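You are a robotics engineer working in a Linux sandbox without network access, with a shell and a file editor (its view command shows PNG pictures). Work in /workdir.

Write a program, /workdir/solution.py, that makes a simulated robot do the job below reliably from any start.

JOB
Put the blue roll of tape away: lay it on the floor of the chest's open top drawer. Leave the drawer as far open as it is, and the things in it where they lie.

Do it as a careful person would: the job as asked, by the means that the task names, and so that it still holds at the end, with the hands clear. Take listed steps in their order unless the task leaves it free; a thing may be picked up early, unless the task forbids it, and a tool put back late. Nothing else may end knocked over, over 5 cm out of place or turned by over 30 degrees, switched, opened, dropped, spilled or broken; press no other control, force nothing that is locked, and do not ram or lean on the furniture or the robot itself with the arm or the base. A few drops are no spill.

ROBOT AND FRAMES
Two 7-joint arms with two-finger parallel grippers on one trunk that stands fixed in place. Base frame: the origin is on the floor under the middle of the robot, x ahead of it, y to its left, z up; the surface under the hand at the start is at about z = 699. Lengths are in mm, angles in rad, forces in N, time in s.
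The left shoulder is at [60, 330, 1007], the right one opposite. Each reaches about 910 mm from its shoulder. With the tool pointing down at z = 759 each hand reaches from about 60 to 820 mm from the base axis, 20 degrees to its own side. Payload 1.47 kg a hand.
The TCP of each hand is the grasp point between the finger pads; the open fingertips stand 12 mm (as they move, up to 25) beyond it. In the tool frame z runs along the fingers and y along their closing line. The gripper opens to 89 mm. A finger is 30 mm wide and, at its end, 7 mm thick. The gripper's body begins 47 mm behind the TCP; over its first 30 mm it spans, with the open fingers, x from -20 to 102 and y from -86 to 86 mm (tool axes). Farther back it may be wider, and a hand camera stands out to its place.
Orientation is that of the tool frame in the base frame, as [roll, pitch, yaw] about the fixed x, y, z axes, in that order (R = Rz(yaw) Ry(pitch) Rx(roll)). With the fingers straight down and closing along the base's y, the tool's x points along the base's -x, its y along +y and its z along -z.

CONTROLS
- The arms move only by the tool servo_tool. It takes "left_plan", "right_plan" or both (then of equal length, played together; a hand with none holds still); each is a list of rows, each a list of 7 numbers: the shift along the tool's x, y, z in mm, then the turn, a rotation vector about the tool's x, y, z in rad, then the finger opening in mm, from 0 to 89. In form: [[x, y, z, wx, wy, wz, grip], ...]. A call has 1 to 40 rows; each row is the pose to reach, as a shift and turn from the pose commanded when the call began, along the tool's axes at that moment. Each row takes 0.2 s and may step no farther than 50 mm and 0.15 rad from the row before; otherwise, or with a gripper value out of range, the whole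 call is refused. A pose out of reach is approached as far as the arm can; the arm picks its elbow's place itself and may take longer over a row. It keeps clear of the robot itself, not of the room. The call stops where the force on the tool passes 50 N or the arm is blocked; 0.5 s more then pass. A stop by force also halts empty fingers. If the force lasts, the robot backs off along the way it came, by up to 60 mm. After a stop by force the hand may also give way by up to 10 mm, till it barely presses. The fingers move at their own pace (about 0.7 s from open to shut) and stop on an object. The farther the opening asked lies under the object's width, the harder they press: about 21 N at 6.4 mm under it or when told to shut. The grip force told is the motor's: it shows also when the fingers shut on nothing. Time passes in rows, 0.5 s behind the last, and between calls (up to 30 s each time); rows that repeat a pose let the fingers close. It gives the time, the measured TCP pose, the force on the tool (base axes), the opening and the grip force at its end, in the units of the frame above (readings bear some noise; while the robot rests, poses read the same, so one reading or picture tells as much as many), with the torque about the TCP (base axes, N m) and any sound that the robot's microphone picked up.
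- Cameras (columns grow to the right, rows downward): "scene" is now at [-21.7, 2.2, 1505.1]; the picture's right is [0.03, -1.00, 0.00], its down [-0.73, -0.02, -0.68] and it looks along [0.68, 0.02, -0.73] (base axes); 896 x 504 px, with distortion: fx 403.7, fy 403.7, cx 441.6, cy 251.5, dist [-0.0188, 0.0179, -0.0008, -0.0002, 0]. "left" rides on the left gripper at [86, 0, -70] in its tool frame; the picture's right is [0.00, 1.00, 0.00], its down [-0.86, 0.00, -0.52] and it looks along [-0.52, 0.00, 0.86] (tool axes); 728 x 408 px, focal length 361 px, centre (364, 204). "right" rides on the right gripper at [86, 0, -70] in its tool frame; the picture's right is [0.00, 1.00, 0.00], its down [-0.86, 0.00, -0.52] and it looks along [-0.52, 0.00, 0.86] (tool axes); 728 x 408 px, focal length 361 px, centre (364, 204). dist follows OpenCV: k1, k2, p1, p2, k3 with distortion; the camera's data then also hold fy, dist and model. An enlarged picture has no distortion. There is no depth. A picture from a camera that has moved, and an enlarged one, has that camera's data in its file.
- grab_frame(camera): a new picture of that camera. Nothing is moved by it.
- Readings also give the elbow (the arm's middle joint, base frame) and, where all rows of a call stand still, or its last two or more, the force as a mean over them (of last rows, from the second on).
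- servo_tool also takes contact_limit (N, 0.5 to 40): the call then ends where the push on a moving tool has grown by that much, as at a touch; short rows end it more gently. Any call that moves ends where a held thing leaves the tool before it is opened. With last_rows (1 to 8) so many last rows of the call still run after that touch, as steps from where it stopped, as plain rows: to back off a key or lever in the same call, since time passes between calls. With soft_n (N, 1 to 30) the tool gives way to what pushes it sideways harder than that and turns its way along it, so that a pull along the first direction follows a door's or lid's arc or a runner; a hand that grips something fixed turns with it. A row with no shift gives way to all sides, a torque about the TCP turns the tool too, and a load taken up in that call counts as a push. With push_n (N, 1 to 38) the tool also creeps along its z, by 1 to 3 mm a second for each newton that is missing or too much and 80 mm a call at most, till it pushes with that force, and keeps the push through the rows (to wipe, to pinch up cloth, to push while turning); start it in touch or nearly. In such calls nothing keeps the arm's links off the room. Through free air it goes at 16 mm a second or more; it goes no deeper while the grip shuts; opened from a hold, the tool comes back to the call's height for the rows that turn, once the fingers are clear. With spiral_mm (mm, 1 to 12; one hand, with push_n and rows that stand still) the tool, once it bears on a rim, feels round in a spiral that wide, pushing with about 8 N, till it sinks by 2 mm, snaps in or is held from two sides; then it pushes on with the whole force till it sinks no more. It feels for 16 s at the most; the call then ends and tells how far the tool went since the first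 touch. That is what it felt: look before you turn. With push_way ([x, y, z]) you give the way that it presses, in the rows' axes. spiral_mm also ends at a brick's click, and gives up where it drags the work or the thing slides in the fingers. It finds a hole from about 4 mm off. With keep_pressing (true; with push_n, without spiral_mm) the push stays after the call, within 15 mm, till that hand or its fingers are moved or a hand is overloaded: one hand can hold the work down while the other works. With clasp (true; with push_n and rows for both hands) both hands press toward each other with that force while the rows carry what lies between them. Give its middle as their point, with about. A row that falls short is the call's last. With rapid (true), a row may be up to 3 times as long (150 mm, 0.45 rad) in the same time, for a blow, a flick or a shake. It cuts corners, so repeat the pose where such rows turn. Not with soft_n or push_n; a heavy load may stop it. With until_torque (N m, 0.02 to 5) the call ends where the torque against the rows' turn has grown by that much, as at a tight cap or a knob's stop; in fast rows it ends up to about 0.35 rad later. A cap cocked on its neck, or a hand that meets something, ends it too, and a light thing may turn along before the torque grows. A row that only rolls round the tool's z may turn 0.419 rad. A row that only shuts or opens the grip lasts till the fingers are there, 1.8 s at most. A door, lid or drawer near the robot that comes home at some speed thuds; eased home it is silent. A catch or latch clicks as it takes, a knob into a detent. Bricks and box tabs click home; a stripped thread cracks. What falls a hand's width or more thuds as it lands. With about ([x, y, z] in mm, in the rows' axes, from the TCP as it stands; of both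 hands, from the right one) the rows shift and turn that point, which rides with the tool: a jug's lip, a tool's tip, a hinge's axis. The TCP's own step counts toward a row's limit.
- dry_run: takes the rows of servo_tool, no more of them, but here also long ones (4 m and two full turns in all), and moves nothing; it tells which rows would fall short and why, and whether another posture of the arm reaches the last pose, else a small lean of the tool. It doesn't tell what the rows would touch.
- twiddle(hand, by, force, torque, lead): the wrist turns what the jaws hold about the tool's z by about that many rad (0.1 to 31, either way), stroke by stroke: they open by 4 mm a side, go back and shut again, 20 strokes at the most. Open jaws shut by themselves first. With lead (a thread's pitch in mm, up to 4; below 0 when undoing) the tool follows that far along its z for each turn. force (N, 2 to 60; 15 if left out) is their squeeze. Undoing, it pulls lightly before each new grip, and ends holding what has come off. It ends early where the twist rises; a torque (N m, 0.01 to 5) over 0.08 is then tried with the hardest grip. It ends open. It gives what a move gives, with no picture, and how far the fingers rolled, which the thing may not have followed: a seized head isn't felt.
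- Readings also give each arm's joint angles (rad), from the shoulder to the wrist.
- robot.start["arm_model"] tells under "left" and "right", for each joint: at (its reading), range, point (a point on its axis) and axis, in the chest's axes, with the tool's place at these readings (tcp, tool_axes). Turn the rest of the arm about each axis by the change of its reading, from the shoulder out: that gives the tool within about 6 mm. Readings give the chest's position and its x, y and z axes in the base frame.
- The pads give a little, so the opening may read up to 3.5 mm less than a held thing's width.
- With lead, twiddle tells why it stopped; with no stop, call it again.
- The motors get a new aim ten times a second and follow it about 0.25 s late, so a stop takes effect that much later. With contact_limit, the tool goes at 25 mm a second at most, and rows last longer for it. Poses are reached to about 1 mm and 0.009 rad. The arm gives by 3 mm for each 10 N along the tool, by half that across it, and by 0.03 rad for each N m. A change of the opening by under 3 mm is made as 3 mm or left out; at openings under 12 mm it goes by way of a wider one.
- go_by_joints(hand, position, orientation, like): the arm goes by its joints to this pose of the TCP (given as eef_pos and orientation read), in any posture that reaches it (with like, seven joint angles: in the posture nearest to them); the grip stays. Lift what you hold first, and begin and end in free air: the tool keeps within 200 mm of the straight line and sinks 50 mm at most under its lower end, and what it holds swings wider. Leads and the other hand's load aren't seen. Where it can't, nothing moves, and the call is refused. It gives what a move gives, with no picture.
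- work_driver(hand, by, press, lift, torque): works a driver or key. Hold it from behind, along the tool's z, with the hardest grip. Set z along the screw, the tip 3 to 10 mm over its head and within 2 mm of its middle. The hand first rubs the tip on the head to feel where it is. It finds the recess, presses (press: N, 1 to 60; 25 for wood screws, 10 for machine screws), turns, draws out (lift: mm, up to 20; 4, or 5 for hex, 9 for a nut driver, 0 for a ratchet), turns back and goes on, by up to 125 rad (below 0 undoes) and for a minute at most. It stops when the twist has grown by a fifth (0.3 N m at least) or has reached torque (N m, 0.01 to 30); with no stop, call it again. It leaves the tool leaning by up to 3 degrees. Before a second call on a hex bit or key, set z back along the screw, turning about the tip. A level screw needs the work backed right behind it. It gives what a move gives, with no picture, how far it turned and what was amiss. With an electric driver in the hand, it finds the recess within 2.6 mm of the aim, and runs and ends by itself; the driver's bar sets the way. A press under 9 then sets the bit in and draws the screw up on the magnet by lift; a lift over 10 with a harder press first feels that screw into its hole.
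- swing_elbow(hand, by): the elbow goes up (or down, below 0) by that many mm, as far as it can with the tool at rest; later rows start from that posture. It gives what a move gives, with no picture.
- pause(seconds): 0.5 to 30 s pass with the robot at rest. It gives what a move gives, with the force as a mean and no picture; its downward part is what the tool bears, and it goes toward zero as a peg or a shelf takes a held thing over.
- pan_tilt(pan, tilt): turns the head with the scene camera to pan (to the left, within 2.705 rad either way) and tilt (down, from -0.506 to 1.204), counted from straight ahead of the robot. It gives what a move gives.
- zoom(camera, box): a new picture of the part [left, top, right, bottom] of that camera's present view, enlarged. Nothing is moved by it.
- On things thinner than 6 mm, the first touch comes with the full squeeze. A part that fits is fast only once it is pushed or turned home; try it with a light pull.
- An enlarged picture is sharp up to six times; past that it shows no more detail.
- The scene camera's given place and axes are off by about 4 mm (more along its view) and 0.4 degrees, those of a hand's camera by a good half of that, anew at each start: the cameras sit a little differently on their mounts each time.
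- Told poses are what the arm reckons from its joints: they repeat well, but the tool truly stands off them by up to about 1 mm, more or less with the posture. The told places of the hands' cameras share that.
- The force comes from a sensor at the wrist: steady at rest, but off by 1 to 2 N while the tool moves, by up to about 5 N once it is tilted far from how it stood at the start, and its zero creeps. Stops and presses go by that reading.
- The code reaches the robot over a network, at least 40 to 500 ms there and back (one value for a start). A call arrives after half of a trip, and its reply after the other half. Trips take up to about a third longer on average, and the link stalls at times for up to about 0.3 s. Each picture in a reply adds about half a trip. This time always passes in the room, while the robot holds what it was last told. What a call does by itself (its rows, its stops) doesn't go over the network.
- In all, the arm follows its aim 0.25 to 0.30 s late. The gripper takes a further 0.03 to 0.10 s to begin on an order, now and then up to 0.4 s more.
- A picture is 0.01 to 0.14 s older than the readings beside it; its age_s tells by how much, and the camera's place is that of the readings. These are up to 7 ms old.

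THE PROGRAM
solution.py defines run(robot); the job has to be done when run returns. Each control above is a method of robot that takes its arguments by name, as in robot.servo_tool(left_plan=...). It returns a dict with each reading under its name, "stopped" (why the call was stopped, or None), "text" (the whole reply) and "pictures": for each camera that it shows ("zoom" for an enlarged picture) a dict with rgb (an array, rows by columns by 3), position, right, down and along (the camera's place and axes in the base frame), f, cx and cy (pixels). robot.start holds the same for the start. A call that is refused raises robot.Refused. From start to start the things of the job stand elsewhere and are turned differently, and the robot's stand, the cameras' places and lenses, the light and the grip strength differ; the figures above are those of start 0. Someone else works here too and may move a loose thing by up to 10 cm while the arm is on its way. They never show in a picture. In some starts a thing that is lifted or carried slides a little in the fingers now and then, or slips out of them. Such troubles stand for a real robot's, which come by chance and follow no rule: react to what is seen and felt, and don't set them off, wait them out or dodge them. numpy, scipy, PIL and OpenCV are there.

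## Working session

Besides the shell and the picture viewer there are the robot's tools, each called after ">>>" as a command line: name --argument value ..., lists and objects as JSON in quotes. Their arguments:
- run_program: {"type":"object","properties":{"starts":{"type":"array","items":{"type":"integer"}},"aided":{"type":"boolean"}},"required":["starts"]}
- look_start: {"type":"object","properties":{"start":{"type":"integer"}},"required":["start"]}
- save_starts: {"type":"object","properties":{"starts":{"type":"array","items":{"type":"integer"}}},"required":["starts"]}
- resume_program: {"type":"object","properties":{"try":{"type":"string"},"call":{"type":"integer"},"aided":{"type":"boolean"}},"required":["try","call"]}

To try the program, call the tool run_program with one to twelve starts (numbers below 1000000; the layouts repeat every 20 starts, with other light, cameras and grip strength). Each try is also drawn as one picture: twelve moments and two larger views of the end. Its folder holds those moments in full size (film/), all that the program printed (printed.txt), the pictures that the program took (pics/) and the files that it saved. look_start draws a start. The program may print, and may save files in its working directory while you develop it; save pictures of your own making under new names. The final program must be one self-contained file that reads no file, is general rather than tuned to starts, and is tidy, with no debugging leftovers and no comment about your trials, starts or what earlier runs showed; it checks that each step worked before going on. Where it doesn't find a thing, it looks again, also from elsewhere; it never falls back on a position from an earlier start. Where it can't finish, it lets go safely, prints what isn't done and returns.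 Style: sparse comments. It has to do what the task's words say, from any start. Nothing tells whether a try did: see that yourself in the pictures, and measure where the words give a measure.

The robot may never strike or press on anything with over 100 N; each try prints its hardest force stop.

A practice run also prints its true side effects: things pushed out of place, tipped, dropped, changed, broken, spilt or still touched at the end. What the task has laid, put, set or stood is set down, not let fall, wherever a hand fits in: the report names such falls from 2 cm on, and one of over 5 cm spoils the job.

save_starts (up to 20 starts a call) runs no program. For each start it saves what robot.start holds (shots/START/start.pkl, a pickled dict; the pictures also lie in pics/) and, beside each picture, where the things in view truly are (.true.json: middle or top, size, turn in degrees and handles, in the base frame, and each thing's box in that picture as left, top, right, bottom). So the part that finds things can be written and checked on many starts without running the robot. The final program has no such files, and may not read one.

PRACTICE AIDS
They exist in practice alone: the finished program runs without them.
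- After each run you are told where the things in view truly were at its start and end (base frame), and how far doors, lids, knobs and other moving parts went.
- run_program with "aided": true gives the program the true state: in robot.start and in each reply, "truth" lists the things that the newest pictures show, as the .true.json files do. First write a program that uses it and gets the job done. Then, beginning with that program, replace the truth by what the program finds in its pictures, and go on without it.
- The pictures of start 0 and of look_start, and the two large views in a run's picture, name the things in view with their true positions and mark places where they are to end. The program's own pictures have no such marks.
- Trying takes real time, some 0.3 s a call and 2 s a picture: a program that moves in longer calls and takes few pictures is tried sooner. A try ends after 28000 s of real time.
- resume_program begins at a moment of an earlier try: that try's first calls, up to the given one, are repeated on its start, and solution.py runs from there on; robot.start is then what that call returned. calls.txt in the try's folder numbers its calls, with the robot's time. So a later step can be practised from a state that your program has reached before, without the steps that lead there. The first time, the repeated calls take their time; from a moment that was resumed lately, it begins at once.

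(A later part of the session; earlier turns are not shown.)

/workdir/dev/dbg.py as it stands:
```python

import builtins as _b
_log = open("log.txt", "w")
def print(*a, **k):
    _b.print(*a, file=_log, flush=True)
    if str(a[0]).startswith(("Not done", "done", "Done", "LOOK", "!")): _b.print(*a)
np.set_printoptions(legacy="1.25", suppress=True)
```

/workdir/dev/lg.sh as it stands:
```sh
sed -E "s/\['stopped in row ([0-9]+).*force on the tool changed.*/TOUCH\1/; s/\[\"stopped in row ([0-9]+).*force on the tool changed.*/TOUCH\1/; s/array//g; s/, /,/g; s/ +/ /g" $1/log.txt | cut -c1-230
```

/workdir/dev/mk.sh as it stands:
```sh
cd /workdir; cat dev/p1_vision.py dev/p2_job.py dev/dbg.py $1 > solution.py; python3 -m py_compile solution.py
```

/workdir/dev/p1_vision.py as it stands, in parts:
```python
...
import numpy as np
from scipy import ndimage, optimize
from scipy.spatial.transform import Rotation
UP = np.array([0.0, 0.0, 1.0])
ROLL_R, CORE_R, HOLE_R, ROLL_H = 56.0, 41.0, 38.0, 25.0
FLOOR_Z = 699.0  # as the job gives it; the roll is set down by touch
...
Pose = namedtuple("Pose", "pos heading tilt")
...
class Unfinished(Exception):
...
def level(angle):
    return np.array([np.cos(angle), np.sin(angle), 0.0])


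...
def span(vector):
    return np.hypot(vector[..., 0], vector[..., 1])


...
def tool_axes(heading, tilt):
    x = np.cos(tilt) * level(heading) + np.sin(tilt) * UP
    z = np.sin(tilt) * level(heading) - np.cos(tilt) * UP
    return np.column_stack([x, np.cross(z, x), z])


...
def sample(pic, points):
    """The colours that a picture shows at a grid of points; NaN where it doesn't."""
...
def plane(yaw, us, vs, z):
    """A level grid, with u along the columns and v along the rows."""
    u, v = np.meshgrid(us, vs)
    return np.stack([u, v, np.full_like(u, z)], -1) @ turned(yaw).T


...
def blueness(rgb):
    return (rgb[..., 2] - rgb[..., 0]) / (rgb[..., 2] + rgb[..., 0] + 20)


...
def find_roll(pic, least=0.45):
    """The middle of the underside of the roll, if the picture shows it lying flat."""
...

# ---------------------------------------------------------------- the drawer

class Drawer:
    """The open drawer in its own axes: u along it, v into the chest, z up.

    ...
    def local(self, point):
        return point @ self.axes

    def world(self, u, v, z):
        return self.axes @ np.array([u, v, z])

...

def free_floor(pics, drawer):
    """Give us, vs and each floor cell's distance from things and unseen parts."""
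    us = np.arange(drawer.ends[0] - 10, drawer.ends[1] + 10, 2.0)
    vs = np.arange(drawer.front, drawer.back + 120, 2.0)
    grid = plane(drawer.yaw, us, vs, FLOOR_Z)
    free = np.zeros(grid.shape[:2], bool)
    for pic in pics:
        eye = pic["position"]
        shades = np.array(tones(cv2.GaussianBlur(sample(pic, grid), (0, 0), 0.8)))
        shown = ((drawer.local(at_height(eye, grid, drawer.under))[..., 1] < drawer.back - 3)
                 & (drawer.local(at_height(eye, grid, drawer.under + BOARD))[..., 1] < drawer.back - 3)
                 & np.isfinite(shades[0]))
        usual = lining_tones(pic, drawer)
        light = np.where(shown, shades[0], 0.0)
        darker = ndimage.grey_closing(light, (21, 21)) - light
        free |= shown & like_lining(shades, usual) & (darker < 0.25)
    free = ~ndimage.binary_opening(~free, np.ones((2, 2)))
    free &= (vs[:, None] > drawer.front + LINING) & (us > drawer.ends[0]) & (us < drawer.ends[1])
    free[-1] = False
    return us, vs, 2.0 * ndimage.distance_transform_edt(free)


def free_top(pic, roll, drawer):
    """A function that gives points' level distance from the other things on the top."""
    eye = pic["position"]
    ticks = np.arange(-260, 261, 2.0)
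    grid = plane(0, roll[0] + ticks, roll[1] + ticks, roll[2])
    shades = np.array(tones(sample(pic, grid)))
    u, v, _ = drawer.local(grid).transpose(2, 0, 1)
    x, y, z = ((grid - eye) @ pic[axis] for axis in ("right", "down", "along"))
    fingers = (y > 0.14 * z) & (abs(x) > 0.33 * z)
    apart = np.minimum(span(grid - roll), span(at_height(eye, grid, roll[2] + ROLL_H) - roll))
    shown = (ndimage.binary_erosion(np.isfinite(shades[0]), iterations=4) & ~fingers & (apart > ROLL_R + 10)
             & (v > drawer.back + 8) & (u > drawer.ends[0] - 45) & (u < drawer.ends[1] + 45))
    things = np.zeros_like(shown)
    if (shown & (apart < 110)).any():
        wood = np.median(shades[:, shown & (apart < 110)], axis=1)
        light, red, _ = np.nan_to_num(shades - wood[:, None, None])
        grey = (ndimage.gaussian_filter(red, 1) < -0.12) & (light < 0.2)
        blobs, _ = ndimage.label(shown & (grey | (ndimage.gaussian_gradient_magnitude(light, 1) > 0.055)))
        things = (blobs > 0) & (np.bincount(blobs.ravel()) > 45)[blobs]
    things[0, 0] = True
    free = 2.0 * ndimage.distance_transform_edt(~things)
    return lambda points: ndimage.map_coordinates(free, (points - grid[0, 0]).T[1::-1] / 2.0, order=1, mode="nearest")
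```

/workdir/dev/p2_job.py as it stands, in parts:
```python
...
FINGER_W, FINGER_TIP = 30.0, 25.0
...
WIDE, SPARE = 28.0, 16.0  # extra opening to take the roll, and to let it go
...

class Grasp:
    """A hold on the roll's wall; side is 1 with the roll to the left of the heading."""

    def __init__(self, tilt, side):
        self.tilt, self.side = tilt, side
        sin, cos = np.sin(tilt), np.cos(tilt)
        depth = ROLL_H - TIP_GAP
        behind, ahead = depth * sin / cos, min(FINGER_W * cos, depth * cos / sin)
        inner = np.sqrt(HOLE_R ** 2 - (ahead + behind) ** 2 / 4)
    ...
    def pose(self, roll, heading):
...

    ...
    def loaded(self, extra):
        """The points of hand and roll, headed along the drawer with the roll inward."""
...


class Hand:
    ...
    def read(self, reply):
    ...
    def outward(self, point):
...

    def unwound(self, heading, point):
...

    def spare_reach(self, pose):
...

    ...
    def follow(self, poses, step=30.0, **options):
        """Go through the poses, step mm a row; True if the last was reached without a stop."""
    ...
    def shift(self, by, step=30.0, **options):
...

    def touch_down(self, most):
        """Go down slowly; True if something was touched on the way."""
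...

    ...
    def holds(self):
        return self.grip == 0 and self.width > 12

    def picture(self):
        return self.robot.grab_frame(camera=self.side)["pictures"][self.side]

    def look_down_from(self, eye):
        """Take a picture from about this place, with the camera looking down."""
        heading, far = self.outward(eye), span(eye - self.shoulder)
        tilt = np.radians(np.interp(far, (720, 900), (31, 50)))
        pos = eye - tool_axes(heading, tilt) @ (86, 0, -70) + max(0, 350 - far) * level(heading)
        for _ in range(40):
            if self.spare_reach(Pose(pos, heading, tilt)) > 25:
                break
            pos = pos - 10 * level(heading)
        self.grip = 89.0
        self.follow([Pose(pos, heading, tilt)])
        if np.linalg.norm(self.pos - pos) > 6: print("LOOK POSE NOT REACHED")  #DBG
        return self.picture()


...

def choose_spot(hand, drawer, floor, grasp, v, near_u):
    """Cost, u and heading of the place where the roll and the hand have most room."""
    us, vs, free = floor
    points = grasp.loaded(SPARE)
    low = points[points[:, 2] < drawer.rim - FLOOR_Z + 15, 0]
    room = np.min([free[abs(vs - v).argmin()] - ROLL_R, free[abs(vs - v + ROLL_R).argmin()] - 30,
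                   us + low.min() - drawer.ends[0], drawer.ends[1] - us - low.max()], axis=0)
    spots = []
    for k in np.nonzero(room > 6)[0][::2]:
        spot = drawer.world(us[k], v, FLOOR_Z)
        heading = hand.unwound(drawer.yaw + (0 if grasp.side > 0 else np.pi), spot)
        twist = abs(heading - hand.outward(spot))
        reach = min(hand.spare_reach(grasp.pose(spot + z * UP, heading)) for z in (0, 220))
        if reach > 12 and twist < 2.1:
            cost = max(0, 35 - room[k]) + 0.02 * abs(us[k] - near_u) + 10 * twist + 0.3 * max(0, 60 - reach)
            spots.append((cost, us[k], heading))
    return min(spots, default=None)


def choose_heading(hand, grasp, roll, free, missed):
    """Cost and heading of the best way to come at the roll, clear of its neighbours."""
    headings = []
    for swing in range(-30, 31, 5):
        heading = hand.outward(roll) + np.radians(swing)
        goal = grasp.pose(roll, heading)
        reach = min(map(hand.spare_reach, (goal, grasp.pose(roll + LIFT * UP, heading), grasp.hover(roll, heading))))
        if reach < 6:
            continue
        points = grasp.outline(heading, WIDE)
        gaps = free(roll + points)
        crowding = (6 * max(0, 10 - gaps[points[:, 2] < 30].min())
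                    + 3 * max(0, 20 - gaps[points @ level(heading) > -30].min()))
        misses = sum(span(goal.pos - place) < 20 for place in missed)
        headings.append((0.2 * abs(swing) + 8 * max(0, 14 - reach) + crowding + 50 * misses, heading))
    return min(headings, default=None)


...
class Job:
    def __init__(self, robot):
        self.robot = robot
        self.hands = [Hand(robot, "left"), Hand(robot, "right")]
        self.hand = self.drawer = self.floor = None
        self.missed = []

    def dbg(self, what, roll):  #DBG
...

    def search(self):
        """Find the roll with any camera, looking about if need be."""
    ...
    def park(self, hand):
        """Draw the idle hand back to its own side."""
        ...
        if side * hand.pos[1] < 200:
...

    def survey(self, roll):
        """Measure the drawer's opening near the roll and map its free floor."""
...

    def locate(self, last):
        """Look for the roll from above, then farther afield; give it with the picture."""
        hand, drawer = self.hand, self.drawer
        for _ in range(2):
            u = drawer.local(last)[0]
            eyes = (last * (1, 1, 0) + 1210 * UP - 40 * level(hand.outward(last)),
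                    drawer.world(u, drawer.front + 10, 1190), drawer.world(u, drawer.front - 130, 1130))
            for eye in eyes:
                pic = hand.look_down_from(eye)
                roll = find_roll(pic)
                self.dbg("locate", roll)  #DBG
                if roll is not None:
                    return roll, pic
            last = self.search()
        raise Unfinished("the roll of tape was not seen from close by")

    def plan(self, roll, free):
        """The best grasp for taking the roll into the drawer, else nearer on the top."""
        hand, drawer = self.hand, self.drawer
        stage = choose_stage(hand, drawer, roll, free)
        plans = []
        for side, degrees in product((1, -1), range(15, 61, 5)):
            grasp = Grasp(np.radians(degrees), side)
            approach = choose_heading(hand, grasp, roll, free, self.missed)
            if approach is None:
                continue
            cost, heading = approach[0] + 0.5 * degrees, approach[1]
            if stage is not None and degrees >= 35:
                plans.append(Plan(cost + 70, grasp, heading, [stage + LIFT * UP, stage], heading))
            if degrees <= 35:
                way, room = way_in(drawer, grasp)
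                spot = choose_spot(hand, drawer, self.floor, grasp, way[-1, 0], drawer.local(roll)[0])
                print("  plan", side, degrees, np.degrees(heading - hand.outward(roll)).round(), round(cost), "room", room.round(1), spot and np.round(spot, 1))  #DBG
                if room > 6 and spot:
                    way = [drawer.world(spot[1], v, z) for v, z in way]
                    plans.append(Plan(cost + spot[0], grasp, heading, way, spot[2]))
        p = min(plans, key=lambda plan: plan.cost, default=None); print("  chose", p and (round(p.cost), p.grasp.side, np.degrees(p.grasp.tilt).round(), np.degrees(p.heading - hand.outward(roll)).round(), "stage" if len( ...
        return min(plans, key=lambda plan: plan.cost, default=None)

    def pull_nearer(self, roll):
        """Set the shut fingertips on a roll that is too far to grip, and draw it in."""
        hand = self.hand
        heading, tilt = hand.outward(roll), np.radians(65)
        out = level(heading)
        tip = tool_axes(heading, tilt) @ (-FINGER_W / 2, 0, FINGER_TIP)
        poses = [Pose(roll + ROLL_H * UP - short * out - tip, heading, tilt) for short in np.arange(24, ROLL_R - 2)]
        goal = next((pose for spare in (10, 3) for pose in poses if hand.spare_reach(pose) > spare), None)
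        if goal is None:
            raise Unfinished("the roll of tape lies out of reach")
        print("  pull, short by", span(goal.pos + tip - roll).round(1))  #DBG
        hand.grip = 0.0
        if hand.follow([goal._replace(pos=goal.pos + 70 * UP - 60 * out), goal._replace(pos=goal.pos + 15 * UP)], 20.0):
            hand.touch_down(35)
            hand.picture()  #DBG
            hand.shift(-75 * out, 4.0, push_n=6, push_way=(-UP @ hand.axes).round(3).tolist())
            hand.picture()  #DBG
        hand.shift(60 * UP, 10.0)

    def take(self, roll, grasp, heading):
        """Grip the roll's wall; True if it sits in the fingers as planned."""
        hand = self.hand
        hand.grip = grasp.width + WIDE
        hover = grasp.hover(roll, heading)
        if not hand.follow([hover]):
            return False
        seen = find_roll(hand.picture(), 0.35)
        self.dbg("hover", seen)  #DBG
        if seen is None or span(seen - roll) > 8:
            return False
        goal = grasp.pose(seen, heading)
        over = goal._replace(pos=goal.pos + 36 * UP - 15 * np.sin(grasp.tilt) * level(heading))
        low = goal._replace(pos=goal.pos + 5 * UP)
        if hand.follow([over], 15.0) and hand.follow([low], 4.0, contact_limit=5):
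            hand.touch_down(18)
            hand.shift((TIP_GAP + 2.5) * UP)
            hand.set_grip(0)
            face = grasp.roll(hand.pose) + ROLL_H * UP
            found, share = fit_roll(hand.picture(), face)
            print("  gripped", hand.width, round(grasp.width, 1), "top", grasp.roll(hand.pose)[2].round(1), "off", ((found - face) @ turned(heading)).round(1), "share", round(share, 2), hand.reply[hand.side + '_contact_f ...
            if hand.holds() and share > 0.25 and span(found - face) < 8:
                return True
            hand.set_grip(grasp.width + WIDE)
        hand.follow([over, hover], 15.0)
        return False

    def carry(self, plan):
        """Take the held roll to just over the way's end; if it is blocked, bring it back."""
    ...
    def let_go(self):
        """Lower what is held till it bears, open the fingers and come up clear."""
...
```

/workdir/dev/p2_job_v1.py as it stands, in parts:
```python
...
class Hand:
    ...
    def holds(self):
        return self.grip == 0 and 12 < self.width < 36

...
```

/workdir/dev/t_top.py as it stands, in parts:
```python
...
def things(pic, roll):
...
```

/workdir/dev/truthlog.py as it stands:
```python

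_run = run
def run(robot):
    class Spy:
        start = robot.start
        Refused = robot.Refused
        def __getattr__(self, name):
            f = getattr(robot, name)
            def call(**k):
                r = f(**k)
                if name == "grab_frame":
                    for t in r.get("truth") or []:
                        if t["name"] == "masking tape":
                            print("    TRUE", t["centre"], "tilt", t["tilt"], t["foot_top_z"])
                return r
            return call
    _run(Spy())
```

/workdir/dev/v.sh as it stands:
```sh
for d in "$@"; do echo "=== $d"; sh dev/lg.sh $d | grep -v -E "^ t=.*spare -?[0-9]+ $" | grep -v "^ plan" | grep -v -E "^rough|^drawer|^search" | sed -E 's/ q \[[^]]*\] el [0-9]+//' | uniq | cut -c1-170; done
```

View /tmp/m.png

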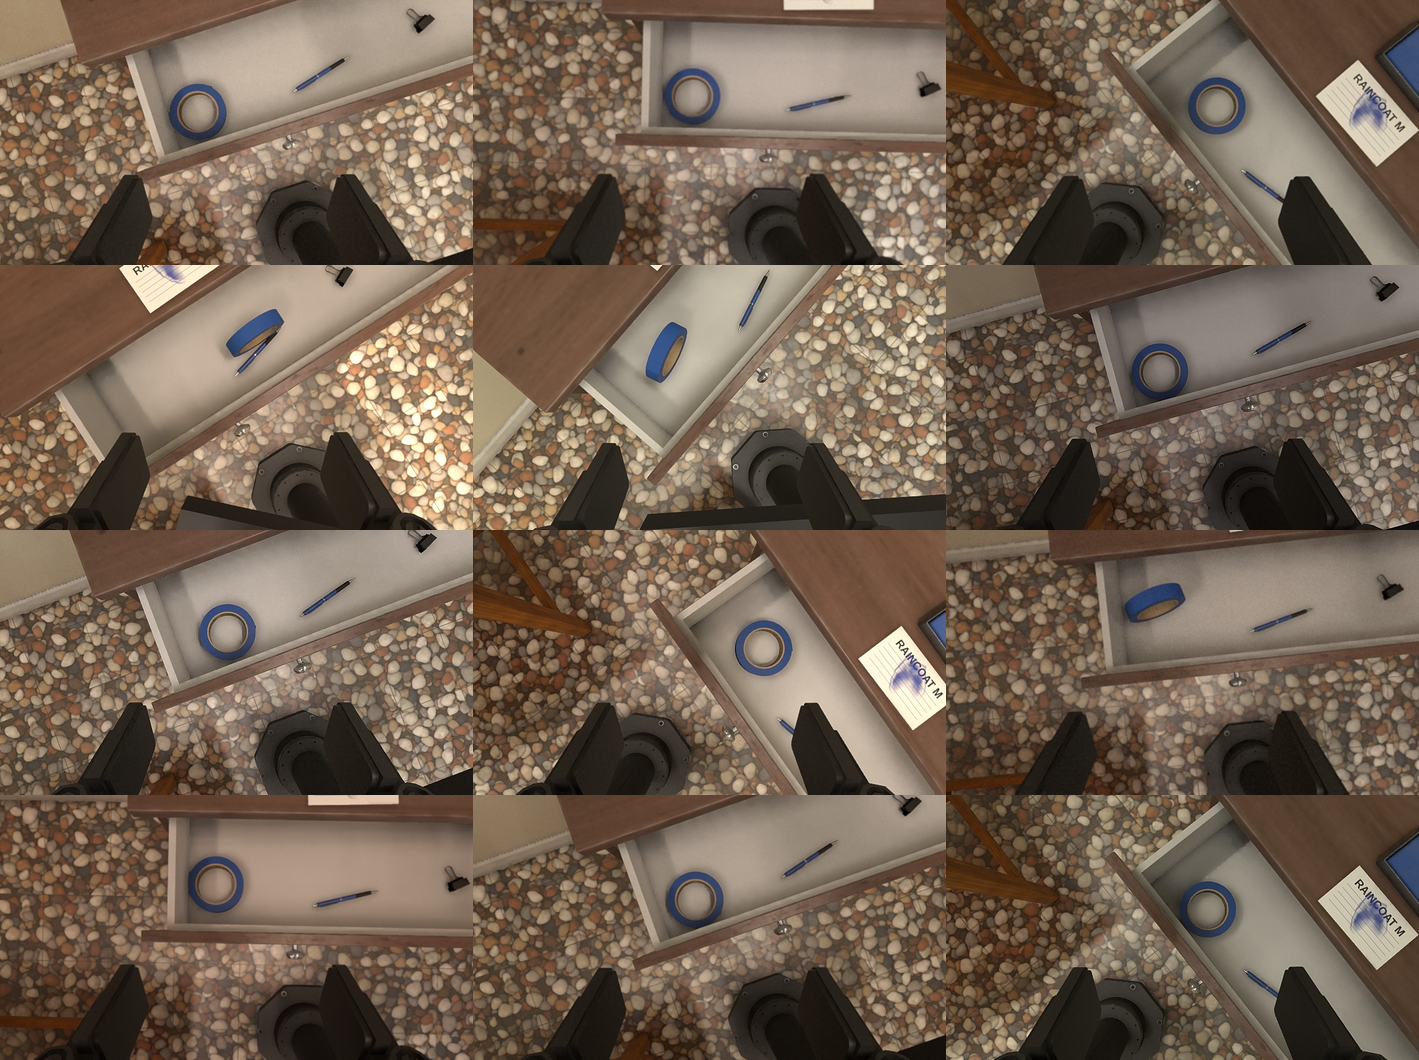

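```bash
cd /workdir && python3 - <<'E'
s=open('dev/p1_vision.py').read()
s=s.replace('''

# ---------------------------------------------------------------- the drawer
''','''

def find_standing(pic, drawer):
    """The top and the axis of a roll that stands on edge in the drawer's opening."""
    us, vs = np.arange(drawer.ends[0] - 20, drawer.ends[1] + 20, 2.0), np.arange(drawer.front, drawer.back, 2.0)
    grid = plane(drawer.yaw, us, vs, FLOOR_Z + 1.6 * ROLL_R)
    blobs, count = ndimage.label(ndimage.binary_opening(blueness(sample(pic, grid)) > 0.15, np.ones((6, 6))))
    points = grid[blobs == 1 + np.bincount(blobs.ravel())[1:].argmax()] if count else []
    if len(points) < 300:
        return None
    axis = np.linalg.eigh(np.cov(points[:, :2].T))[1][:, 0]
    return points.mean(0) + 0.4 * ROLL_R * UP, np.append(axis, 0)


# ---------------------------------------------------------------- the drawer
''')
s=s.replace('''def free_floor(pics, drawer):
    """Give us, vs and each floor cell's distance from things and unseen parts."""
''','''def distances(grid, blocked):
    """A function that gives points' level distance from the blocked cells of a grid."""
    tree = spatial.KDTree(grid[blocked][:, :2])
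    return lambda points: np.minimum(tree.query(points[..., :2])[0], 200.0)


def free_floor(pics, drawer):
    """A function that gives the distance from things, walls and unseen parts of the floor."""
''')
s=s.replace('''    return us, vs, 2.0 * ndimage.distance_transform_edt(free)
''','''    return distances(grid, ~free)
''')
old=s[s.index("    things[0, 0] = True"):]
s=s.replace(old,"    return distances(grid, things)\n")
s=s.replace('''    """A function that gives points' level distance from the other things on the top."""''','''    """A function that gives the distance from the other things on the chest's top."""''')
s=s.replace("from scipy import ndimage, optimize","from scipy import ndimage, optimize, spatial")
open('dev/p1_vision.py','w').write(s)

s=open('dev/p2_job.py').read()
old=s[s.index("def choose_spot("):s.index("def choose_heading(")]
new='''def mishaps_near(mishaps, place):
    return sum(np.linalg.norm(place - other) < 25 for other in mishaps)


def choose_spot(hand, drawer, free, grasp, v, near_u, mishaps):
    """Cost, u and heading of the place where the roll and the hand have most room."""
    points = grasp.loaded(SPARE)
    low = points[points[:, 2] < drawer.rim - FLOOR_Z + 15, 0]
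    spots = []
    for u in np.arange(*drawer.ends, 4.0):
        spot = drawer.world(u, v, FLOOR_Z)
        room = min(free(spot) - ROLL_R, free(drawer.world(u, v - ROLL_R, FLOOR_Z)) - 30,
                   u + low.min() - drawer.ends[0], drawer.ends[1] - u - low.max())
        heading = hand.unwound(drawer.yaw + (0 if grasp.side > 0 else np.pi), spot)
        twist = abs(heading - hand.outward(spot))
        if room < 6 or twist > 2.1:
            continue
        reach = min(hand.spare_reach(grasp.pose(spot + z * UP, heading)) for z in (0, 220))
        if reach > 12:
            cost = max(0, 35 - room) + 0.02 * abs(u - near_u) + 10 * twist + 0.3 * max(0, 60 - reach)
            spots.append((cost + 50 * mishaps_near(mishaps, spot), u, heading))
    return min(spots, default=None)


'''
s=s.replace(old,new)
s=s.replace("def choose_heading(hand, grasp, roll, free, missed):","def choose_heading(hand, grasp, roll, free, mishaps):")
s=s.replace('''        misses = sum(span(goal.pos - place) < 20 for place in missed)
        headings.append((0.2 * abs(swing) + 8 * max(0, 14 - reach) + crowding + 50 * misses, heading))
''','''        cost = 0.2 * abs(swing) + 8 * max(0, 14 - reach) + crowding + 50 * mishaps_near(mishaps, goal.pos)
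        headings.append((cost, heading))
''')
s=s.replace("        self.missed = []\n","        self.mishaps = []  # places where a grasp failed or the way down was blocked\n")
s=s.replace("free, self.missed)","free, self.mishaps)")
s=s.replace("way[-1, 0], drawer.local(roll)[0])","way[-1, 0], drawer.local(roll)[0], self.mishaps)")
s=s.replace("return self.grip == 0 and self.width > 12","return self.grip == 0 and 12 < self.width < 36")
s=s.replace('''    def picture(self):''','''    def drag(self, goal, by):
        """Bring the shut fingertips down on something at the goal, and draw it along."""
        self.grip = 0.0
        over = goal._replace(pos=goal.pos + 90 * UP - 60 * level(goal.heading))
        if self.follow([over, goal._replace(pos=goal.pos + 15 * UP)], 20.0) and self.touch_down(45):
            self.picture()  #DBG
            self.shift(by, 4.0, push_n=5, push_way=(-UP @ self.axes).round(3).tolist())
            self.picture()  #DBG
        self.follow([self.pose._replace(pos=self.pos + 30 * UP), over], 10.0)

    def picture(self):''')
s=s.replace('''class Grasp:''','''def tip_pose(point, heading, tilt):
    """The pose that puts the lowest edge of the shut fingertips at the point."""
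    return Pose(point - tool_axes(heading, tilt) @ (-FINGER_W / 2, 0, FINGER_TIP), heading, tilt)


class Grasp:''')
old=s[s.index("    def pull_nearer("):s.index("    def take(")]
new='''    def pull_nearer(self, roll):
        """Draw in a roll that can't be gripped where it lies, by its hole or its near side."""
        hand = self.hand
        heading = hand.outward(roll)
        poses = [tip_pose(roll + ROLL_H * UP - short * level(heading), heading, np.radians(65))
                 for short in np.arange(24, ROLL_R - 2)]
        goal = next((pose for spare in (10, 3) for pose in poses if hand.spare_reach(pose) > spare), None)
        if goal is None:
            raise Unfinished("the roll of tape lies out of reach")
        print("  pull", span(goal.pos - roll).round(1))  #DBG
        hand.drag(goal, -75 * level(heading))

    def lay_flat(self, pic):
        """Tip the roll onto free floor if it stands on edge in the drawer; give its new place."""
        hand, drawer = self.hand, self.drawer
        standing = find_standing(pic, drawer)
        if standing is not None:
            print("  standing", standing)  #DBG
            standing = find_standing(hand.look_down_from(standing[0] * (1, 1, 0) + 1190 * UP), drawer)
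        if standing is None:
            return None
        top, axis = standing
        reach = ROLL_R + ROLL_H / 2
        way = max(axis, -axis, key=lambda way: self.floor(top + reach * way))
        print("  standing", top.round(), drawer.local(top).round(), way.round(2), self.floor(top + reach * way), self.floor(top - reach * way))  #DBG
        hand.drag(tip_pose(top, hand.unwound(drawer.yaw + np.pi / 2, top), np.radians(30)), 34 * way)
        return top + reach * way

'''
s=s.replace(old,new)
old=s[s.index("    def locate("):s.index("    def plan(")]
new='''    def locate(self, last):
        """Look for the roll from above, then farther afield; give it with the picture."""
        hand, drawer = self.hand, self.drawer
        for _ in range(3):
            u = drawer.local(last)[0]
            eyes = (last * (1, 1, 0) + 1210 * UP - 40 * level(hand.outward(last)),
                    drawer.world(u, drawer.front - 130, 1130), drawer.world(u, drawer.front + 10, 1190))
            for eye in eyes:
                pic = hand.look_down_from(eye)
                roll = find_roll(pic)
                self.dbg("locate", roll)  #DBG
                if roll is not None:
                    return roll, pic
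            last = self.lay_flat(pic)
            if last is None:
                last = self.search()
        raise Unfinished("the roll of tape was not seen lying flat")

'''
s=s.replace(old,new)
old=s[s.index("    def do("):]
new='''    def lies_on_floor(self, roll):
        """Whether the roll is at the floor's height, where no thing was seen."""
        u, v, z = self.drawer.local(roll)
        seen_part = self.drawer.world(u, min(v, self.drawer.back - 20), z)
        print("  room", self.floor(seen_part).round())  #DBG
        return abs(z - FLOOR_Z) < 15 and self.floor(seen_part) > ROLL_R - 10

    def do(self):
        roll = self.search()
        self.hand, idle = sorted(self.hands, key=lambda hand: span(roll - hand.shoulder))
        self.park(idle)
        self.survey(roll)
        for _ in range(12):
            roll, pic = self.locate(roll)
            if roll[2] < self.drawer.rim:
                if self.lies_on_floor(roll):
                    return
                raise Unfinished("the roll is in the drawer, but may not lie flat on its floor")
            plan = self.plan(roll, free_top(pic, roll, self.drawer))
            if (plan is None or plan.cost > 150) and self.drawer.local(roll)[1] > self.drawer.back + 130:
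                self.pull_nearer(roll)
            elif plan is None:
                raise Unfinished("no grasp reaches both the roll and free floor in the drawer")
            elif not self.take(roll, plan.grasp, plan.heading):
                self.mishaps.append(plan.grasp.pose(roll, plan.heading).pos)
            else:
                arrived, held = self.carry(plan), self.hand.holds()
                print("carry", arrived, held)  #DBG
                roll = plan.grasp.roll(self.hand.pose)
                self.let_go()
                if not held:
                    print("The roll slipped out of the fingers; looking for it.")
                elif not arrived:
                    self.mishaps.append(plan.way[-1])
                    self.survey(roll)
        raise Unfinished("the roll could not be brought into the drawer")


def run(robot):
    job = Job(robot)
    try:
        job.do()
        print("Done: the roll of tape lies on the drawer's floor.")
    except (Unfinished, robot.Refused) as trouble:
        if job.drawer is not None:
            with suppress(robot.Refused):
                job.let_go()
        print("Not done:", trouble)
'''
s=s.replace(old,new)
open('dev/p2_job.py','w').write(s)
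s=open('dev/dbg.py').read().replace('"LOOK", "!"','"LOOK", "!", "The roll"')
open('dev/dbg.py','w').write(s)
E
python3 -c "
from scipy import spatial; import numpy as np
t=spatial.KDTree(np.zeros((0,2))); print(t.query(np.zeros((3,2)))[0], t.query(np.zeros(2)))"
cat > dev/exp.py <<'E'

def _run(robot):
    job = Job(robot)
    hand = job.hand = job.hands[0]
    pic = robot.start["pictures"]["left"]
    last = hand.pos + 250 * level(hand.outward(hand.pos))
    job.survey(last)
    roll, pic = job.locate(job.drawer.world(job.drawer.ends[0] + 100, job.drawer.front + 80, 880))
    print("! on floor", job.lies_on_floor(roll))
E
cat dev/truthlog.py dev/exp.py > /tmp/x.py; sh dev/mk.sh /tmp/x.py; tail -n 3 runs/013_start{3,17,18}/calls.txt
```

```text
[inf inf inf] (inf, np.int64(0))
==> runs/013_start3/calls.txt <==
26 50.1 s grab_frame
27 52.4 s servo_tool
28 52.7 s grab_frame

==> runs/013_start17/calls.txt <==
32 49.3 s grab_frame
33 51.0 s servo_tool
34 51.3 s grab_frame

==> runs/013_start18/calls.txt <==
25 43.0 s grab_frame
26 45.0 s servo_tool
27 45.4 s grab_frame
```

>>> resume_program --try "runs/013_start3" --call 28 --aided true

```text
start 3: the program ran to its end; ended at 104 s after 32 calls; force stops 0; side effects: none; picture: runs/014_start3/film.png
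truly, at the start (base frame, mm): masking tape middle [819.0, 395.0, 872.0], turned 105.0 degrees; top chest drawer inside top [754.0, -100.0, 699.0], turned -90.0 degrees; ink-blotted card middle [772.0, 130.0, 861.0], turned -88.0 degrees; pen middle [621.0, 64.0, 704.0], turned -76.0 degrees; index card middle [820.0, -50.0, 861.0], turned -85.0 degrees; top chest drawer middle [690.0, -100.0, 730.0], slid to 200.0 (shut 0.0, open 373.0); binder clip middle [670.0, -159.0, 708.0], turned -65.0 degrees
truly, at the end (base frame, mm): masking tape middle [734.0, 326.0, 712.0], turned 91.0 degrees; top chest drawer inside top [754.0, -100.0, 699.0], turned -90.0 degrees; ink-blotted card middle [772.0, 130.0, 861.0], turned -88.0 degrees
truly, parts that move: top chest drawer slides from 0 (shut) to 373 (open) mm: 200 at the start, 200 to 200 on the way, 200 at the end
! on floor False
```

>>> resume_program --try "runs/013_start17" --call 34 --aided true

```text
start 17: the program ran to its end; ended at 83 s after 22 calls; force stops 0; side effects: none; picture: runs/015_start17/film.png
truly, at the start (base frame, mm): masking tape middle [486.0, 692.0, 872.0], turned 122.0 degrees; top chest drawer inside top [710.0, 356.0, 699.0], turned -45.0 degrees; ink-blotted card middle [560.0, 532.0, 861.0], turned -43.0 degrees; ink pad middle [650.0, 622.0, 868.0], turned -45.0 degrees; index card middle [721.0, 438.0, 861.0], turned -40.0 degrees; pen middle [500.0, 378.0, 704.0], turned -31.0 degrees; pen middle [512.0, 613.0, 704.0], turned -42.0 degrees
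truly, at the end (base frame, mm): masking tape middle [571.0, 436.0, 712.0], turned -59.0 degrees; top chest drawer inside top [710.0, 356.0, 699.0], turned -45.0 degrees; ink-blotted card middle [560.0, 532.0, 861.0], turned -43.0 degrees; ink pad middle [650.0, 622.0, 868.0], turned -45.0 degrees; index card middle [721.0, 438.0, 861.0], turned -40.0 degrees; pen middle [497.0, 373.0, 703.0], turned -32.0 degrees; spray bottle trigger middle [896.0, 372.0, 1085.0], turned to -0.0 degrees (shut 0.0, open 20.0); spray bottle middle [870.0, 346.0, 995.0], turned -135.0 degrees; index card middle [813.0, 530.0, 861.0], turned -49.0 degrees; top chest drawer middle [665.0, 311.0, 730.0], slid to 200.0 (shut 0.0, open 373.0); pen middle [512.0, 613.0, 704.0], turned -42.0 degrees
truly, parts that move: top chest drawer slides from 0 (shut) to 373 (open) mm: 200 at the start, 200 to 200 on the way, 200 at the end; spray bottle trigger turns from 0 (shut) to 20 (open) degrees: -0 at the start, -0 to -0 on the way, -0 at the end; stapler arm turns from 0 (shut) to 9 (open) degrees: -0 at the start, -0 to -0 on the way, -0 at the end
! on floor False
```

>>> resume_program --try "runs/013_start18" --call 27 --aided true

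```text
start 18: the program ran to its end; ended at 80 s after 22 calls; force stops 0; side effects: none; picture: runs/016_start18/film.png
truly, at the start (base frame, mm): masking tape middle [503.0, 561.0, 872.0], turned -111.0 degrees; top chest drawer inside top [816.0, 179.0, 699.0], turned -45.0 degrees; ink-blotted card middle [666.0, 355.0, 861.0], turned -43.0 degrees; ink pad middle [757.0, 445.0, 868.0], turned -45.0 degrees; water bottle middle [728.0, 728.0, 966.0], turned 45.0 degrees; pen middle [618.0, 436.0, 704.0], turned -42.0 degrees
truly, at the end (base frame, mm): masking tape middle [472.0, 342.0, 712.0], turned 96.0 degrees; top chest drawer inside top [816.0, 179.0, 699.0], turned -45.0 degrees; ink-blotted card middle [666.0, 355.0, 861.0], turned -43.0 degrees; ink pad middle [757.0, 445.0, 868.0], turned -45.0 degrees
truly, parts that move: top chest drawer slides from 0 (shut) to 373 (open) mm: 200 at the start, 200 to 200 on the way, 200 at the end
! on floor False
```

```bash
cd /workdir && sh dev/v.sh $(ls -d runs/* | tail -3)
```

```text
=== runs/014_start3
 TRUE [670.0,317.0,755.0] tilt 90 [694.0,816.0]
locate None
 TRUE [670.0,317.0,755.0] tilt 90 [694.0,816.0]
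locate None
 TRUE [670.0,317.0,755.0] tilt 90 [694.0,816.0]
locate None
 standing (([664.89968805,316.81566131,811. ]),([-0.95943099,-0.28194356, 0. ]))
 TRUE [670.0,317.0,755.0] tilt 90 [694.0,816.0]
 standing [665. 315. 811.] [-313. 666. 811.] [ 0.96 0.28 -0. ] 44.95576971257824 43.27495133587498
 t=88 left n=40 to [666. 315. 815.] [ 0. 30.] err [ 0.4 -0.5 20.4] w 0.0 F [1.2,-0.4,0.6] spare 232 TOUCH22
 TRUE [672.0,308.0,753.0] tilt 90 [685.0,822.0]
 TRUE [689.0,313.0,755.0] tilt 72 [685.0,824.0]
 TRUE [734.0,326.0,712.0] tilt 0 [699.0,724.0]
locate None
 TRUE [734.0,326.0,712.0] tilt 0 [699.0,724.0]
locate None
 TRUE [734.0,326.0,712.0] tilt 0 [699.0,724.0]
locate (([726.1,324.3,699.7]),([-322., 727., 700.]),0.8)
 room 14.0
! on floor False
=== runs/015_start17
 TRUE [519.0,395.0,755.0] tilt 90 [694.0,817.0]
locate None
 TRUE [519.0,395.0,755.0] tilt 90 [694.0,817.0]
locate None
 TRUE [519.0,395.0,755.0] tilt 90 [694.0,817.0]
locate None
 standing (([517.86834167,400.90540623,811. ]),([-0.67653311,-0.73641222, 0. ]))
 TRUE [519.0,395.0,755.0] tilt 90 [694.0,817.0]
 standing [519. 397. 811.] [ 88. 648. 811.] [ 0.71 0.71 -0. ] 53.36590749341197 16.00869036705981
 t=74 left n=40 to [520. 396. 816.] [45. 30.] err [ 0. -0.6 20.2] w 0.0 F [-0.1,-1.0,0.5] spare 346 TOUCH23
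 TRUE [525.0,389.0,753.0] tilt 90 [685.0,822.0]
 TRUE [536.0,401.0,755.0] tilt 73 [685.0,824.0]
 TRUE [571.0,436.0,712.0] tilt 0 [699.0,724.0]
locate (([571.8,438.7,696. ]),([ 96.,714.,696.]),0.62)
 room 39.0
! on floor False
=== runs/016_start18
 TRUE [498.0,382.0,755.0] tilt 90 [676.0,835.0]
locate None
 TRUE [498.0,382.0,755.0] tilt 90 [676.0,835.0]
locate None
 TRUE [498.0,382.0,755.0] tilt 90 [676.0,835.0]
locate None
 standing (([494.24526316,381.06440524,811. ]),([-0.50327403,-0.86412687, 0. ]))
 TRUE [498.0,382.0,755.0] tilt 90 [676.0,835.0]
 standing [495. 380. 811.] [ 81. 618. 811.] [-0.51 -0.86 0. ] 43.78271277848766 12.626067417629898
 t=71 left n=40 to [494. 380. 816.] [45. 30.] err [ 0.6 -0.1 20.9] w 0.0 F [1.2,0.8,1.5] spare 370 TOUCH22
 TRUE [499.0,382.0,753.0] tilt 90 [674.0,832.0]
 TRUE [490.0,366.0,754.0] tilt 109 [675.0,833.0]
 TRUE [472.0,342.0,712.0] tilt 180 [699.0,724.0]
locate (([469.2,338.8,696. ]),([ 92.,571.,696.]),1.0)
 room 36.0
! on floor False
```

```bash
cd /workdir && python3 - <<'E'
s=open('dev/p2_job.py').read()
s=s.replace('''    def look_down_from(self, eye):
        """Take a picture from about this place, with the camera looking down."""''','''    def look_from(self, eye, lean=0):
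        """Take a picture from about this place, looking down or so many degrees outward."""''')
s=s.replace("tilt = np.radians(np.interp(far, (720, 900), (31, 50)))","tilt = np.radians(31 + max(lean, np.interp(far, (720, 900), (0, 19))))")
s=s.replace("look_down_from","look_from")
s=s.replace('''            eyes = (last * (1, 1, 0) + 1210 * UP - 40 * level(hand.outward(last)),
                    drawer.world(u, drawer.front - 130, 1130), drawer.world(u, drawer.front + 10, 1190))
            for eye in eyes:
                pic = hand.look_from(eye)
''','''            views = ((last * (1, 1, 0) + 1210 * UP - 40 * level(hand.outward(last)), 0),
                     (drawer.world(u, drawer.front - 70, 1170), 28), (drawer.world(u, drawer.front + 10, 1190), 0))
            for eye, lean in views:
                pic = hand.look_from(eye, lean)
''')
open('dev/p2_job.py','w').write(s)
E
sh dev/mk.sh dev/truthlog.py
```

```text
(no output)
```

>>> run_program --starts '[102,107,112,113,114,115,109,116,100,105,108,117]' --aided true

```text
start 102: the program ran to its end; ended at 132 s after 68 calls; force stops 0; side effects: none; picture: runs/017_start102/film.png
truly, at the start (base frame, mm): masking tape middle [917.0, 288.0, 872.0], turned -36.0 degrees; top chest drawer inside top [754.0, -100.0, 699.0], turned -90.0 degrees
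truly, at the end (base frame, mm): masking tape middle [695.0, 311.0, 712.0], turned 61.0 degrees; top chest drawer inside top [754.0, -100.0, 699.0], turned -90.0 degrees; ink-blotted card middle [772.0, 130.0, 861.0], turned -88.0 degrees; ink pad middle [900.0, 130.0, 868.0], turned -90.0 degrees; pen middle [796.0, 222.0, 704.0], turned -87.0 degrees
truly, parts that move: stapler arm turns from 0 (shut) to 9 (open) degrees: -0 at the start, -0 to -0 on the way, -0 at the end; top chest drawer slides from 0 (shut) to 373 (open) mm: 200 at the start, 200 to 200 on the way, 200 at the end
! eased [ 0.   0.   0.   1.6  0.   0.9 -0.3] [ 0.3  0.1 -0.3  1.7  0.   0.8 -0. ] [ 679.5  300.5 1136.1] 13.0
The roll slipped out of the fingers; looking for it.
The roll slipped out of the fingers; looking for it.
The roll slipped out of the fingers; looking for it.
Done: the roll of tape lies on the drawer's floor.

start 107: the program ran to its end; ended at 123 s after 60 calls; force stops 0; side effects: none; picture: runs/017_start107/film.png
truly, at the start (base frame, mm): masking tape middle [892.0, -270.0, 872.0], turned 104.0 degrees; top chest drawer inside top [533.0, -533.0, 699.0], turned -135.0 degrees; spray bottle middle [524.0, -693.0, 995.0], turned 135.0 degrees; index card middle [615.0, -544.0, 861.0], turned -130.0 degrees
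truly, at the end (base frame, mm): masking tape middle [758.0, -220.0, 712.0], turned 146.0 degrees; top chest drawer inside top [533.0, -533.0, 699.0], turned -135.0 degrees; ink-blotted card middle [709.0, -383.0, 861.0], turned -133.0 degrees; ink pad middle [799.0, -473.0, 868.0], turned -135.0 degrees; index card middle [615.0, -544.0, 861.0], turned -130.0 degrees; pen middle [790.0, -335.0, 704.0], turned -132.0 degrees; pen middle [555.0, -323.0, 704.0], turned -121.0 degrees
truly, parts that move: top chest drawer slides from 0 (shut) to 373 (open) mm: 200 at the start, 200 to 200 on the way, 200 at the end
Done: the roll of tape lies on the drawer's floor.

start 112: the program ran to its end; ended at 137 s after 71 calls; force stops 0; side effects: none; picture: runs/017_start112/film.png
truly, at the start (base frame, mm): masking tape middle [933.0, 174.0, 872.0], turned -121.0 degrees; top chest drawer inside top [804.0, -250.0, 699.0], turned -90.0 degrees
truly, at the end (base frame, mm): masking tape middle [743.0, 169.0, 712.0], turned -33.0 degrees; top chest drawer inside top [804.0, -250.0, 699.0], turned -90.0 degrees; ink-blotted card middle [822.0, -20.0, 861.0], turned -88.0 degrees; ink pad middle [950.0, -20.0, 868.0], turned -90.0 degrees
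truly, parts that move: stapler arm turns from 0 (shut) to 9 (open) degrees: -0 at the start, -0 to -0 on the way, -0 at the end; top chest drawer slides from 0 (shut) to 373 (open) mm: 200 at the start, 200 to 200 on the way, 200 at the end
! eased [0.2 0.  0.  1.5 0.  0.9 0.2] [ 0.2  0.2 -0.   1.5  0.   0.9 -0. ] [ 702.   212.7 1135.2] 12.3
Done: the roll of tape lies on the drawer's floor.

start 113: the program ran to its end; ended at 103 s after 48 calls; force stops 0; side effects: none; picture: runs/017_start113/film.png
truly, at the start (base frame, mm): masking tape middle [919.0, 230.0, 872.0], turned 61.0 degrees; top chest drawer inside top [754.0, -200.0, 699.0], turned -90.0 degrees
truly, at the end (base frame, mm): masking tape middle [695.0, 178.0, 712.0], turned -28.0 degrees; top chest drawer inside top [754.0, -200.0, 699.0], turned -90.0 degrees; ink-blotted card middle [772.0, 30.0, 861.0], turned -88.0 degrees; ink pad middle [900.0, 30.0, 868.0], turned -90.0 degrees; pen middle [796.0, 122.0, 704.0], turned -87.0 degrees
truly, parts that move: stapler arm turns from 0 (shut) to 9 (open) degrees: -0 at the start, -0 to -0 on the way, -0 at the end; top chest drawer slides from 0 (shut) to 373 (open) mm: 200 at the start, 200 to 200 on the way, 200 at the end
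Done: the roll of tape lies on the drawer's floor.

start 114: the program ran to its end; ended at 91 s after 48 calls; force stops 0; side effects: none; picture: runs/017_start114/film.png
truly, at the start (base frame, mm): masking tape middle [923.0, 178.0, 872.0], turned 143.0 degrees; top chest drawer inside top [754.0, -200.0, 699.0], turned -90.0 degrees
truly, at the end (base frame, mm): masking tape middle [694.0, 175.0, 712.0], turned 57.0 degrees; top chest drawer inside top [754.0, -200.0, 699.0], turned -90.0 degrees; ink-blotted card middle [772.0, 30.0, 861.0], turned -88.0 degrees; ink pad middle [900.0, 30.0, 868.0], turned -90.0 degrees; pen middle [796.0, 122.0, 704.0], turned -87.0 degrees
truly, parts that move: stapler arm turns from 0 (shut) to 9 (open) degrees: -0 at the start, -0 to -0 on the way, -0 at the end; top chest drawer slides from 0 (shut) to 373 (open) mm: 200 at the start, 200 to 200 on the way, 200 at the end
Done: the roll of tape lies on the drawer's floor.

start 115: the program ran to its end; ended at 127 s after 60 calls; force stops 0; side effects: none; picture: runs/017_start115/film.png
truly, at the start (base frame, mm): masking tape middle [939.0, 223.0, 872.0], turned 9.0 degrees; top chest drawer inside top [754.0, -250.0, 699.0], turned -90.0 degrees; ink-blotted card middle [772.0, -20.0, 861.0], turned -88.0 degrees
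truly, at the end (base frame, mm): masking tape middle [693.0, 108.0, 712.0], turned -62.0 degrees; top chest drawer inside top [754.0, -250.0, 699.0], turned -90.0 degrees; ink-blotted card middle [772.0, -20.0, 861.0], turned -88.0 degrees; ink pad middle [900.0, -20.0, 868.0], turned -90.0 degrees; pen middle [796.0, 72.0, 704.0], turned -87.0 degrees
truly, parts that move: top chest drawer slides from 0 (shut) to 373 (open) mm: 200 at the start, 200 to 200 on the way, 200 at the end
Done: the roll of tape lies on the drawer's floor.

start 109: the program ran to its end; ended at 63 s after 32 calls; force stops 0; side effects: none; picture: runs/017_start109/film.png
truly, at the start (base frame, mm): masking tape middle [445.0, 920.0, 872.0], turned 21.0 degrees; top chest drawer inside top [675.0, 462.0, 699.0], turned -45.0 degrees; ink-blotted card middle [525.0, 638.0, 861.0], turned -43.0 degrees
truly, at the end (base frame, mm): masking tape middle [368.0, 684.0, 712.0], turned 100.0 degrees; top chest drawer inside top [675.0, 462.0, 699.0], turned -45.0 degrees; ink-blotted card middle [525.0, 638.0, 861.0], turned -43.0 degrees; ink pad middle [615.0, 728.0, 868.0], turned -45.0 degrees; pen middle [477.0, 719.0, 704.0], turned -42.0 degrees; pen middle [465.0, 484.0, 704.0], turned -31.0 degrees
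truly, parts that move: top chest drawer slides from 0 (shut) to 373 (open) mm: 200 at the start, 200 to 200 on the way, 200 at the end
Done: the roll of tape lies on the drawer's floor.

start 116: the program ran to its end; ended at 68 s after 31 calls; force stops 0; side effects: none; picture: runs/017_start116/film.png
truly, at the start (base frame, mm): masking tape middle [746.0, -674.0, 872.0], turned -173.0 degrees; top chest drawer inside top [321.0, -816.0, 699.0], turned -135.0 degrees; ink-blotted card middle [497.0, -666.0, 861.0], turned -133.0 degrees; ink pad middle [587.0, -756.0, 868.0], turned -135.0 degrees; index card middle [403.0, -827.0, 861.0], turned -130.0 degrees; pen middle [343.0, -606.0, 704.0], turned -121.0 degrees
truly, at the end (base frame, mm): masking tape middle [563.0, -488.0, 712.0], turned -100.0 degrees; top chest drawer inside top [321.0, -816.0, 699.0], turned -135.0 degrees; ink-blotted card middle [497.0, -666.0, 861.0], turned -133.0 degrees; ink pad middle [587.0, -756.0, 868.0], turned -135.0 degrees; pen middle [578.0, -618.0, 704.0], turned -132.0 degrees; index card middle [403.0, -827.0, 861.0], turned -130.0 degrees; pen middle [343.0, -606.0, 704.0], turned -121.0 degrees
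truly, parts that move: stapler arm turns from 0 (shut) to 9 (open) degrees: -0 at the start, -0 to -0 on the way, -0 at the end; top chest drawer slides from 0 (shut) to 373 (open) mm: 200 at the start, 200 to 200 on the way, 200 at the end
Done: the roll of tape lies on the drawer's floor.

start 100: the program ran to its end; ended at 104 s after 60 calls; force stops 0; side effects: none; picture: runs/017_start100/film.png
truly, at the start (base frame, mm): masking tape middle [851.0, -398.0, 872.0], turned -2.0 degrees; top chest drawer inside top [463.0, -604.0, 699.0], turned -135.0 degrees; spray bottle middle [453.0, -763.0, 995.0], turned 135.0 degrees; index card middle [545.0, -615.0, 861.0], turned -130.0 degrees; ink-blotted card middle [638.0, -454.0, 861.0], turned -133.0 degrees; index card middle [637.0, -707.0, 861.0], turned -139.0 degrees; ink pad middle [728.0, -544.0, 868.0], turned -135.0 degrees; top chest drawer middle [418.0, -559.0, 730.0], slid to 200.0 (shut 0.0, open 373.0)
truly, at the end (base frame, mm): masking tape middle [690.0, -291.0, 712.0], turned 43.0 degrees; top chest drawer inside top [463.0, -604.0, 699.0], turned -135.0 degrees; ink-blotted card middle [638.0, -454.0, 861.0], turned -133.0 degrees; ink pad middle [728.0, -544.0, 868.0], turned -135.0 degrees; index card middle [545.0, -615.0, 861.0], turned -130.0 degrees; pen middle [719.0, -406.0, 704.0], turned -132.0 degrees; pen middle [484.0, -394.0, 704.0], turned -121.0 degrees
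truly, parts that move: top chest drawer slides from 0 (shut) to 373 (open) mm: 200 at the start, 200 to 200 on the way, 200 at the end; stapler arm turns from 0 (shut) to 9 (open) degrees: -0 at the start, -0 to -0 on the way, -0 at the end
Done: the roll of tape lies on the drawer's floor.

start 105: the program ran to its end; ended at 124 s after 52 calls; force stops 0; side effects: none; picture: runs/017_start105/film.png
truly, at the start (base frame, mm): masking tape middle [834.0, -553.0, 872.0], turned 95.0 degrees; top chest drawer inside top [463.0, -745.0, 699.0], turned -135.0 degrees; ink-blotted card middle [638.0, -595.0, 861.0], turned -133.0 degrees
truly, at the end (base frame, mm): masking tape middle [683.0, -439.0, 712.0], turned 156.0 degrees; top chest drawer inside top [463.0, -745.0, 699.0], turned -135.0 degrees; ink-blotted card middle [638.0, -595.0, 861.0], turned -133.0 degrees; ink pad middle [728.0, -685.0, 868.0], turned -135.0 degrees; index card middle [545.0, -756.0, 861.0], turned -130.0 degrees; pen middle [485.0, -535.0, 704.0], turned -121.0 degrees; pen middle [719.0, -547.0, 704.0], turned -132.0 degrees
truly, parts that move: top chest drawer slides from 0 (shut) to 373 (open) mm: 200 at the start, 200 to 200 on the way, 200 at the end
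Done: the roll of tape lies on the drawer's floor.

start 108: the program ran to its end; ended at 54 s after 26 calls; force stops 0; side effects: none; picture: runs/017_start108/film.png
truly, at the start (base frame, mm): masking tape middle [803.0, 565.0, 872.0], turned -150.0 degrees; top chest drawer inside top [754.0, 100.0, 699.0], turned -90.0 degrees
truly, at the end (base frame, mm): masking tape middle [672.0, 517.0, 712.0], turned -61.0 degrees; top chest drawer inside top [754.0, 100.0, 699.0], turned -90.0 degrees; ink-blotted card middle [772.0, 330.0, 861.0], turned -88.0 degrees; ink pad middle [900.0, 330.0, 868.0], turned -90.0 degrees
truly, parts that move: top chest drawer slides from 0 (shut) to 373 (open) mm: 200 at the start, 200 to 200 on the way, 200 at the end
The roll slipped out of the fingers; looking for it.
Done: the roll of tape lies on the drawer's floor.

start 117: the program ran to its end; ended at 79 s after 41 calls; force stops 0; side effects: none; picture: runs/017_start117/film.png
truly, at the start (base frame, mm): masking tape middle [486.0, 692.0, 872.0], turned 122.0 degrees; top chest drawer inside top [710.0, 356.0, 699.0], turned -45.0 degrees
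truly, at the end (base frame, mm): masking tape middle [393.0, 590.0, 712.0], turned -140.0 degrees; top chest drawer inside top [710.0, 356.0, 699.0], turned -45.0 degrees; ink-blotted card middle [560.0, 532.0, 861.0], turned -43.0 degrees; ink pad middle [650.0, 622.0, 868.0], turned -45.0 degrees; pen middle [512.0, 613.0, 704.0], turned -42.0 degrees
truly, parts that move: stapler arm turns from 0 (shut) to 9 (open) degrees: -0 at the start, -0 to -0 on the way, -0 at the end; top chest drawer slides from 0 (shut) to 373 (open) mm: 200 at the start, 200 to 200 on the way, 200 at the end
Done: the roll of tape lies on the drawer's floor.
```

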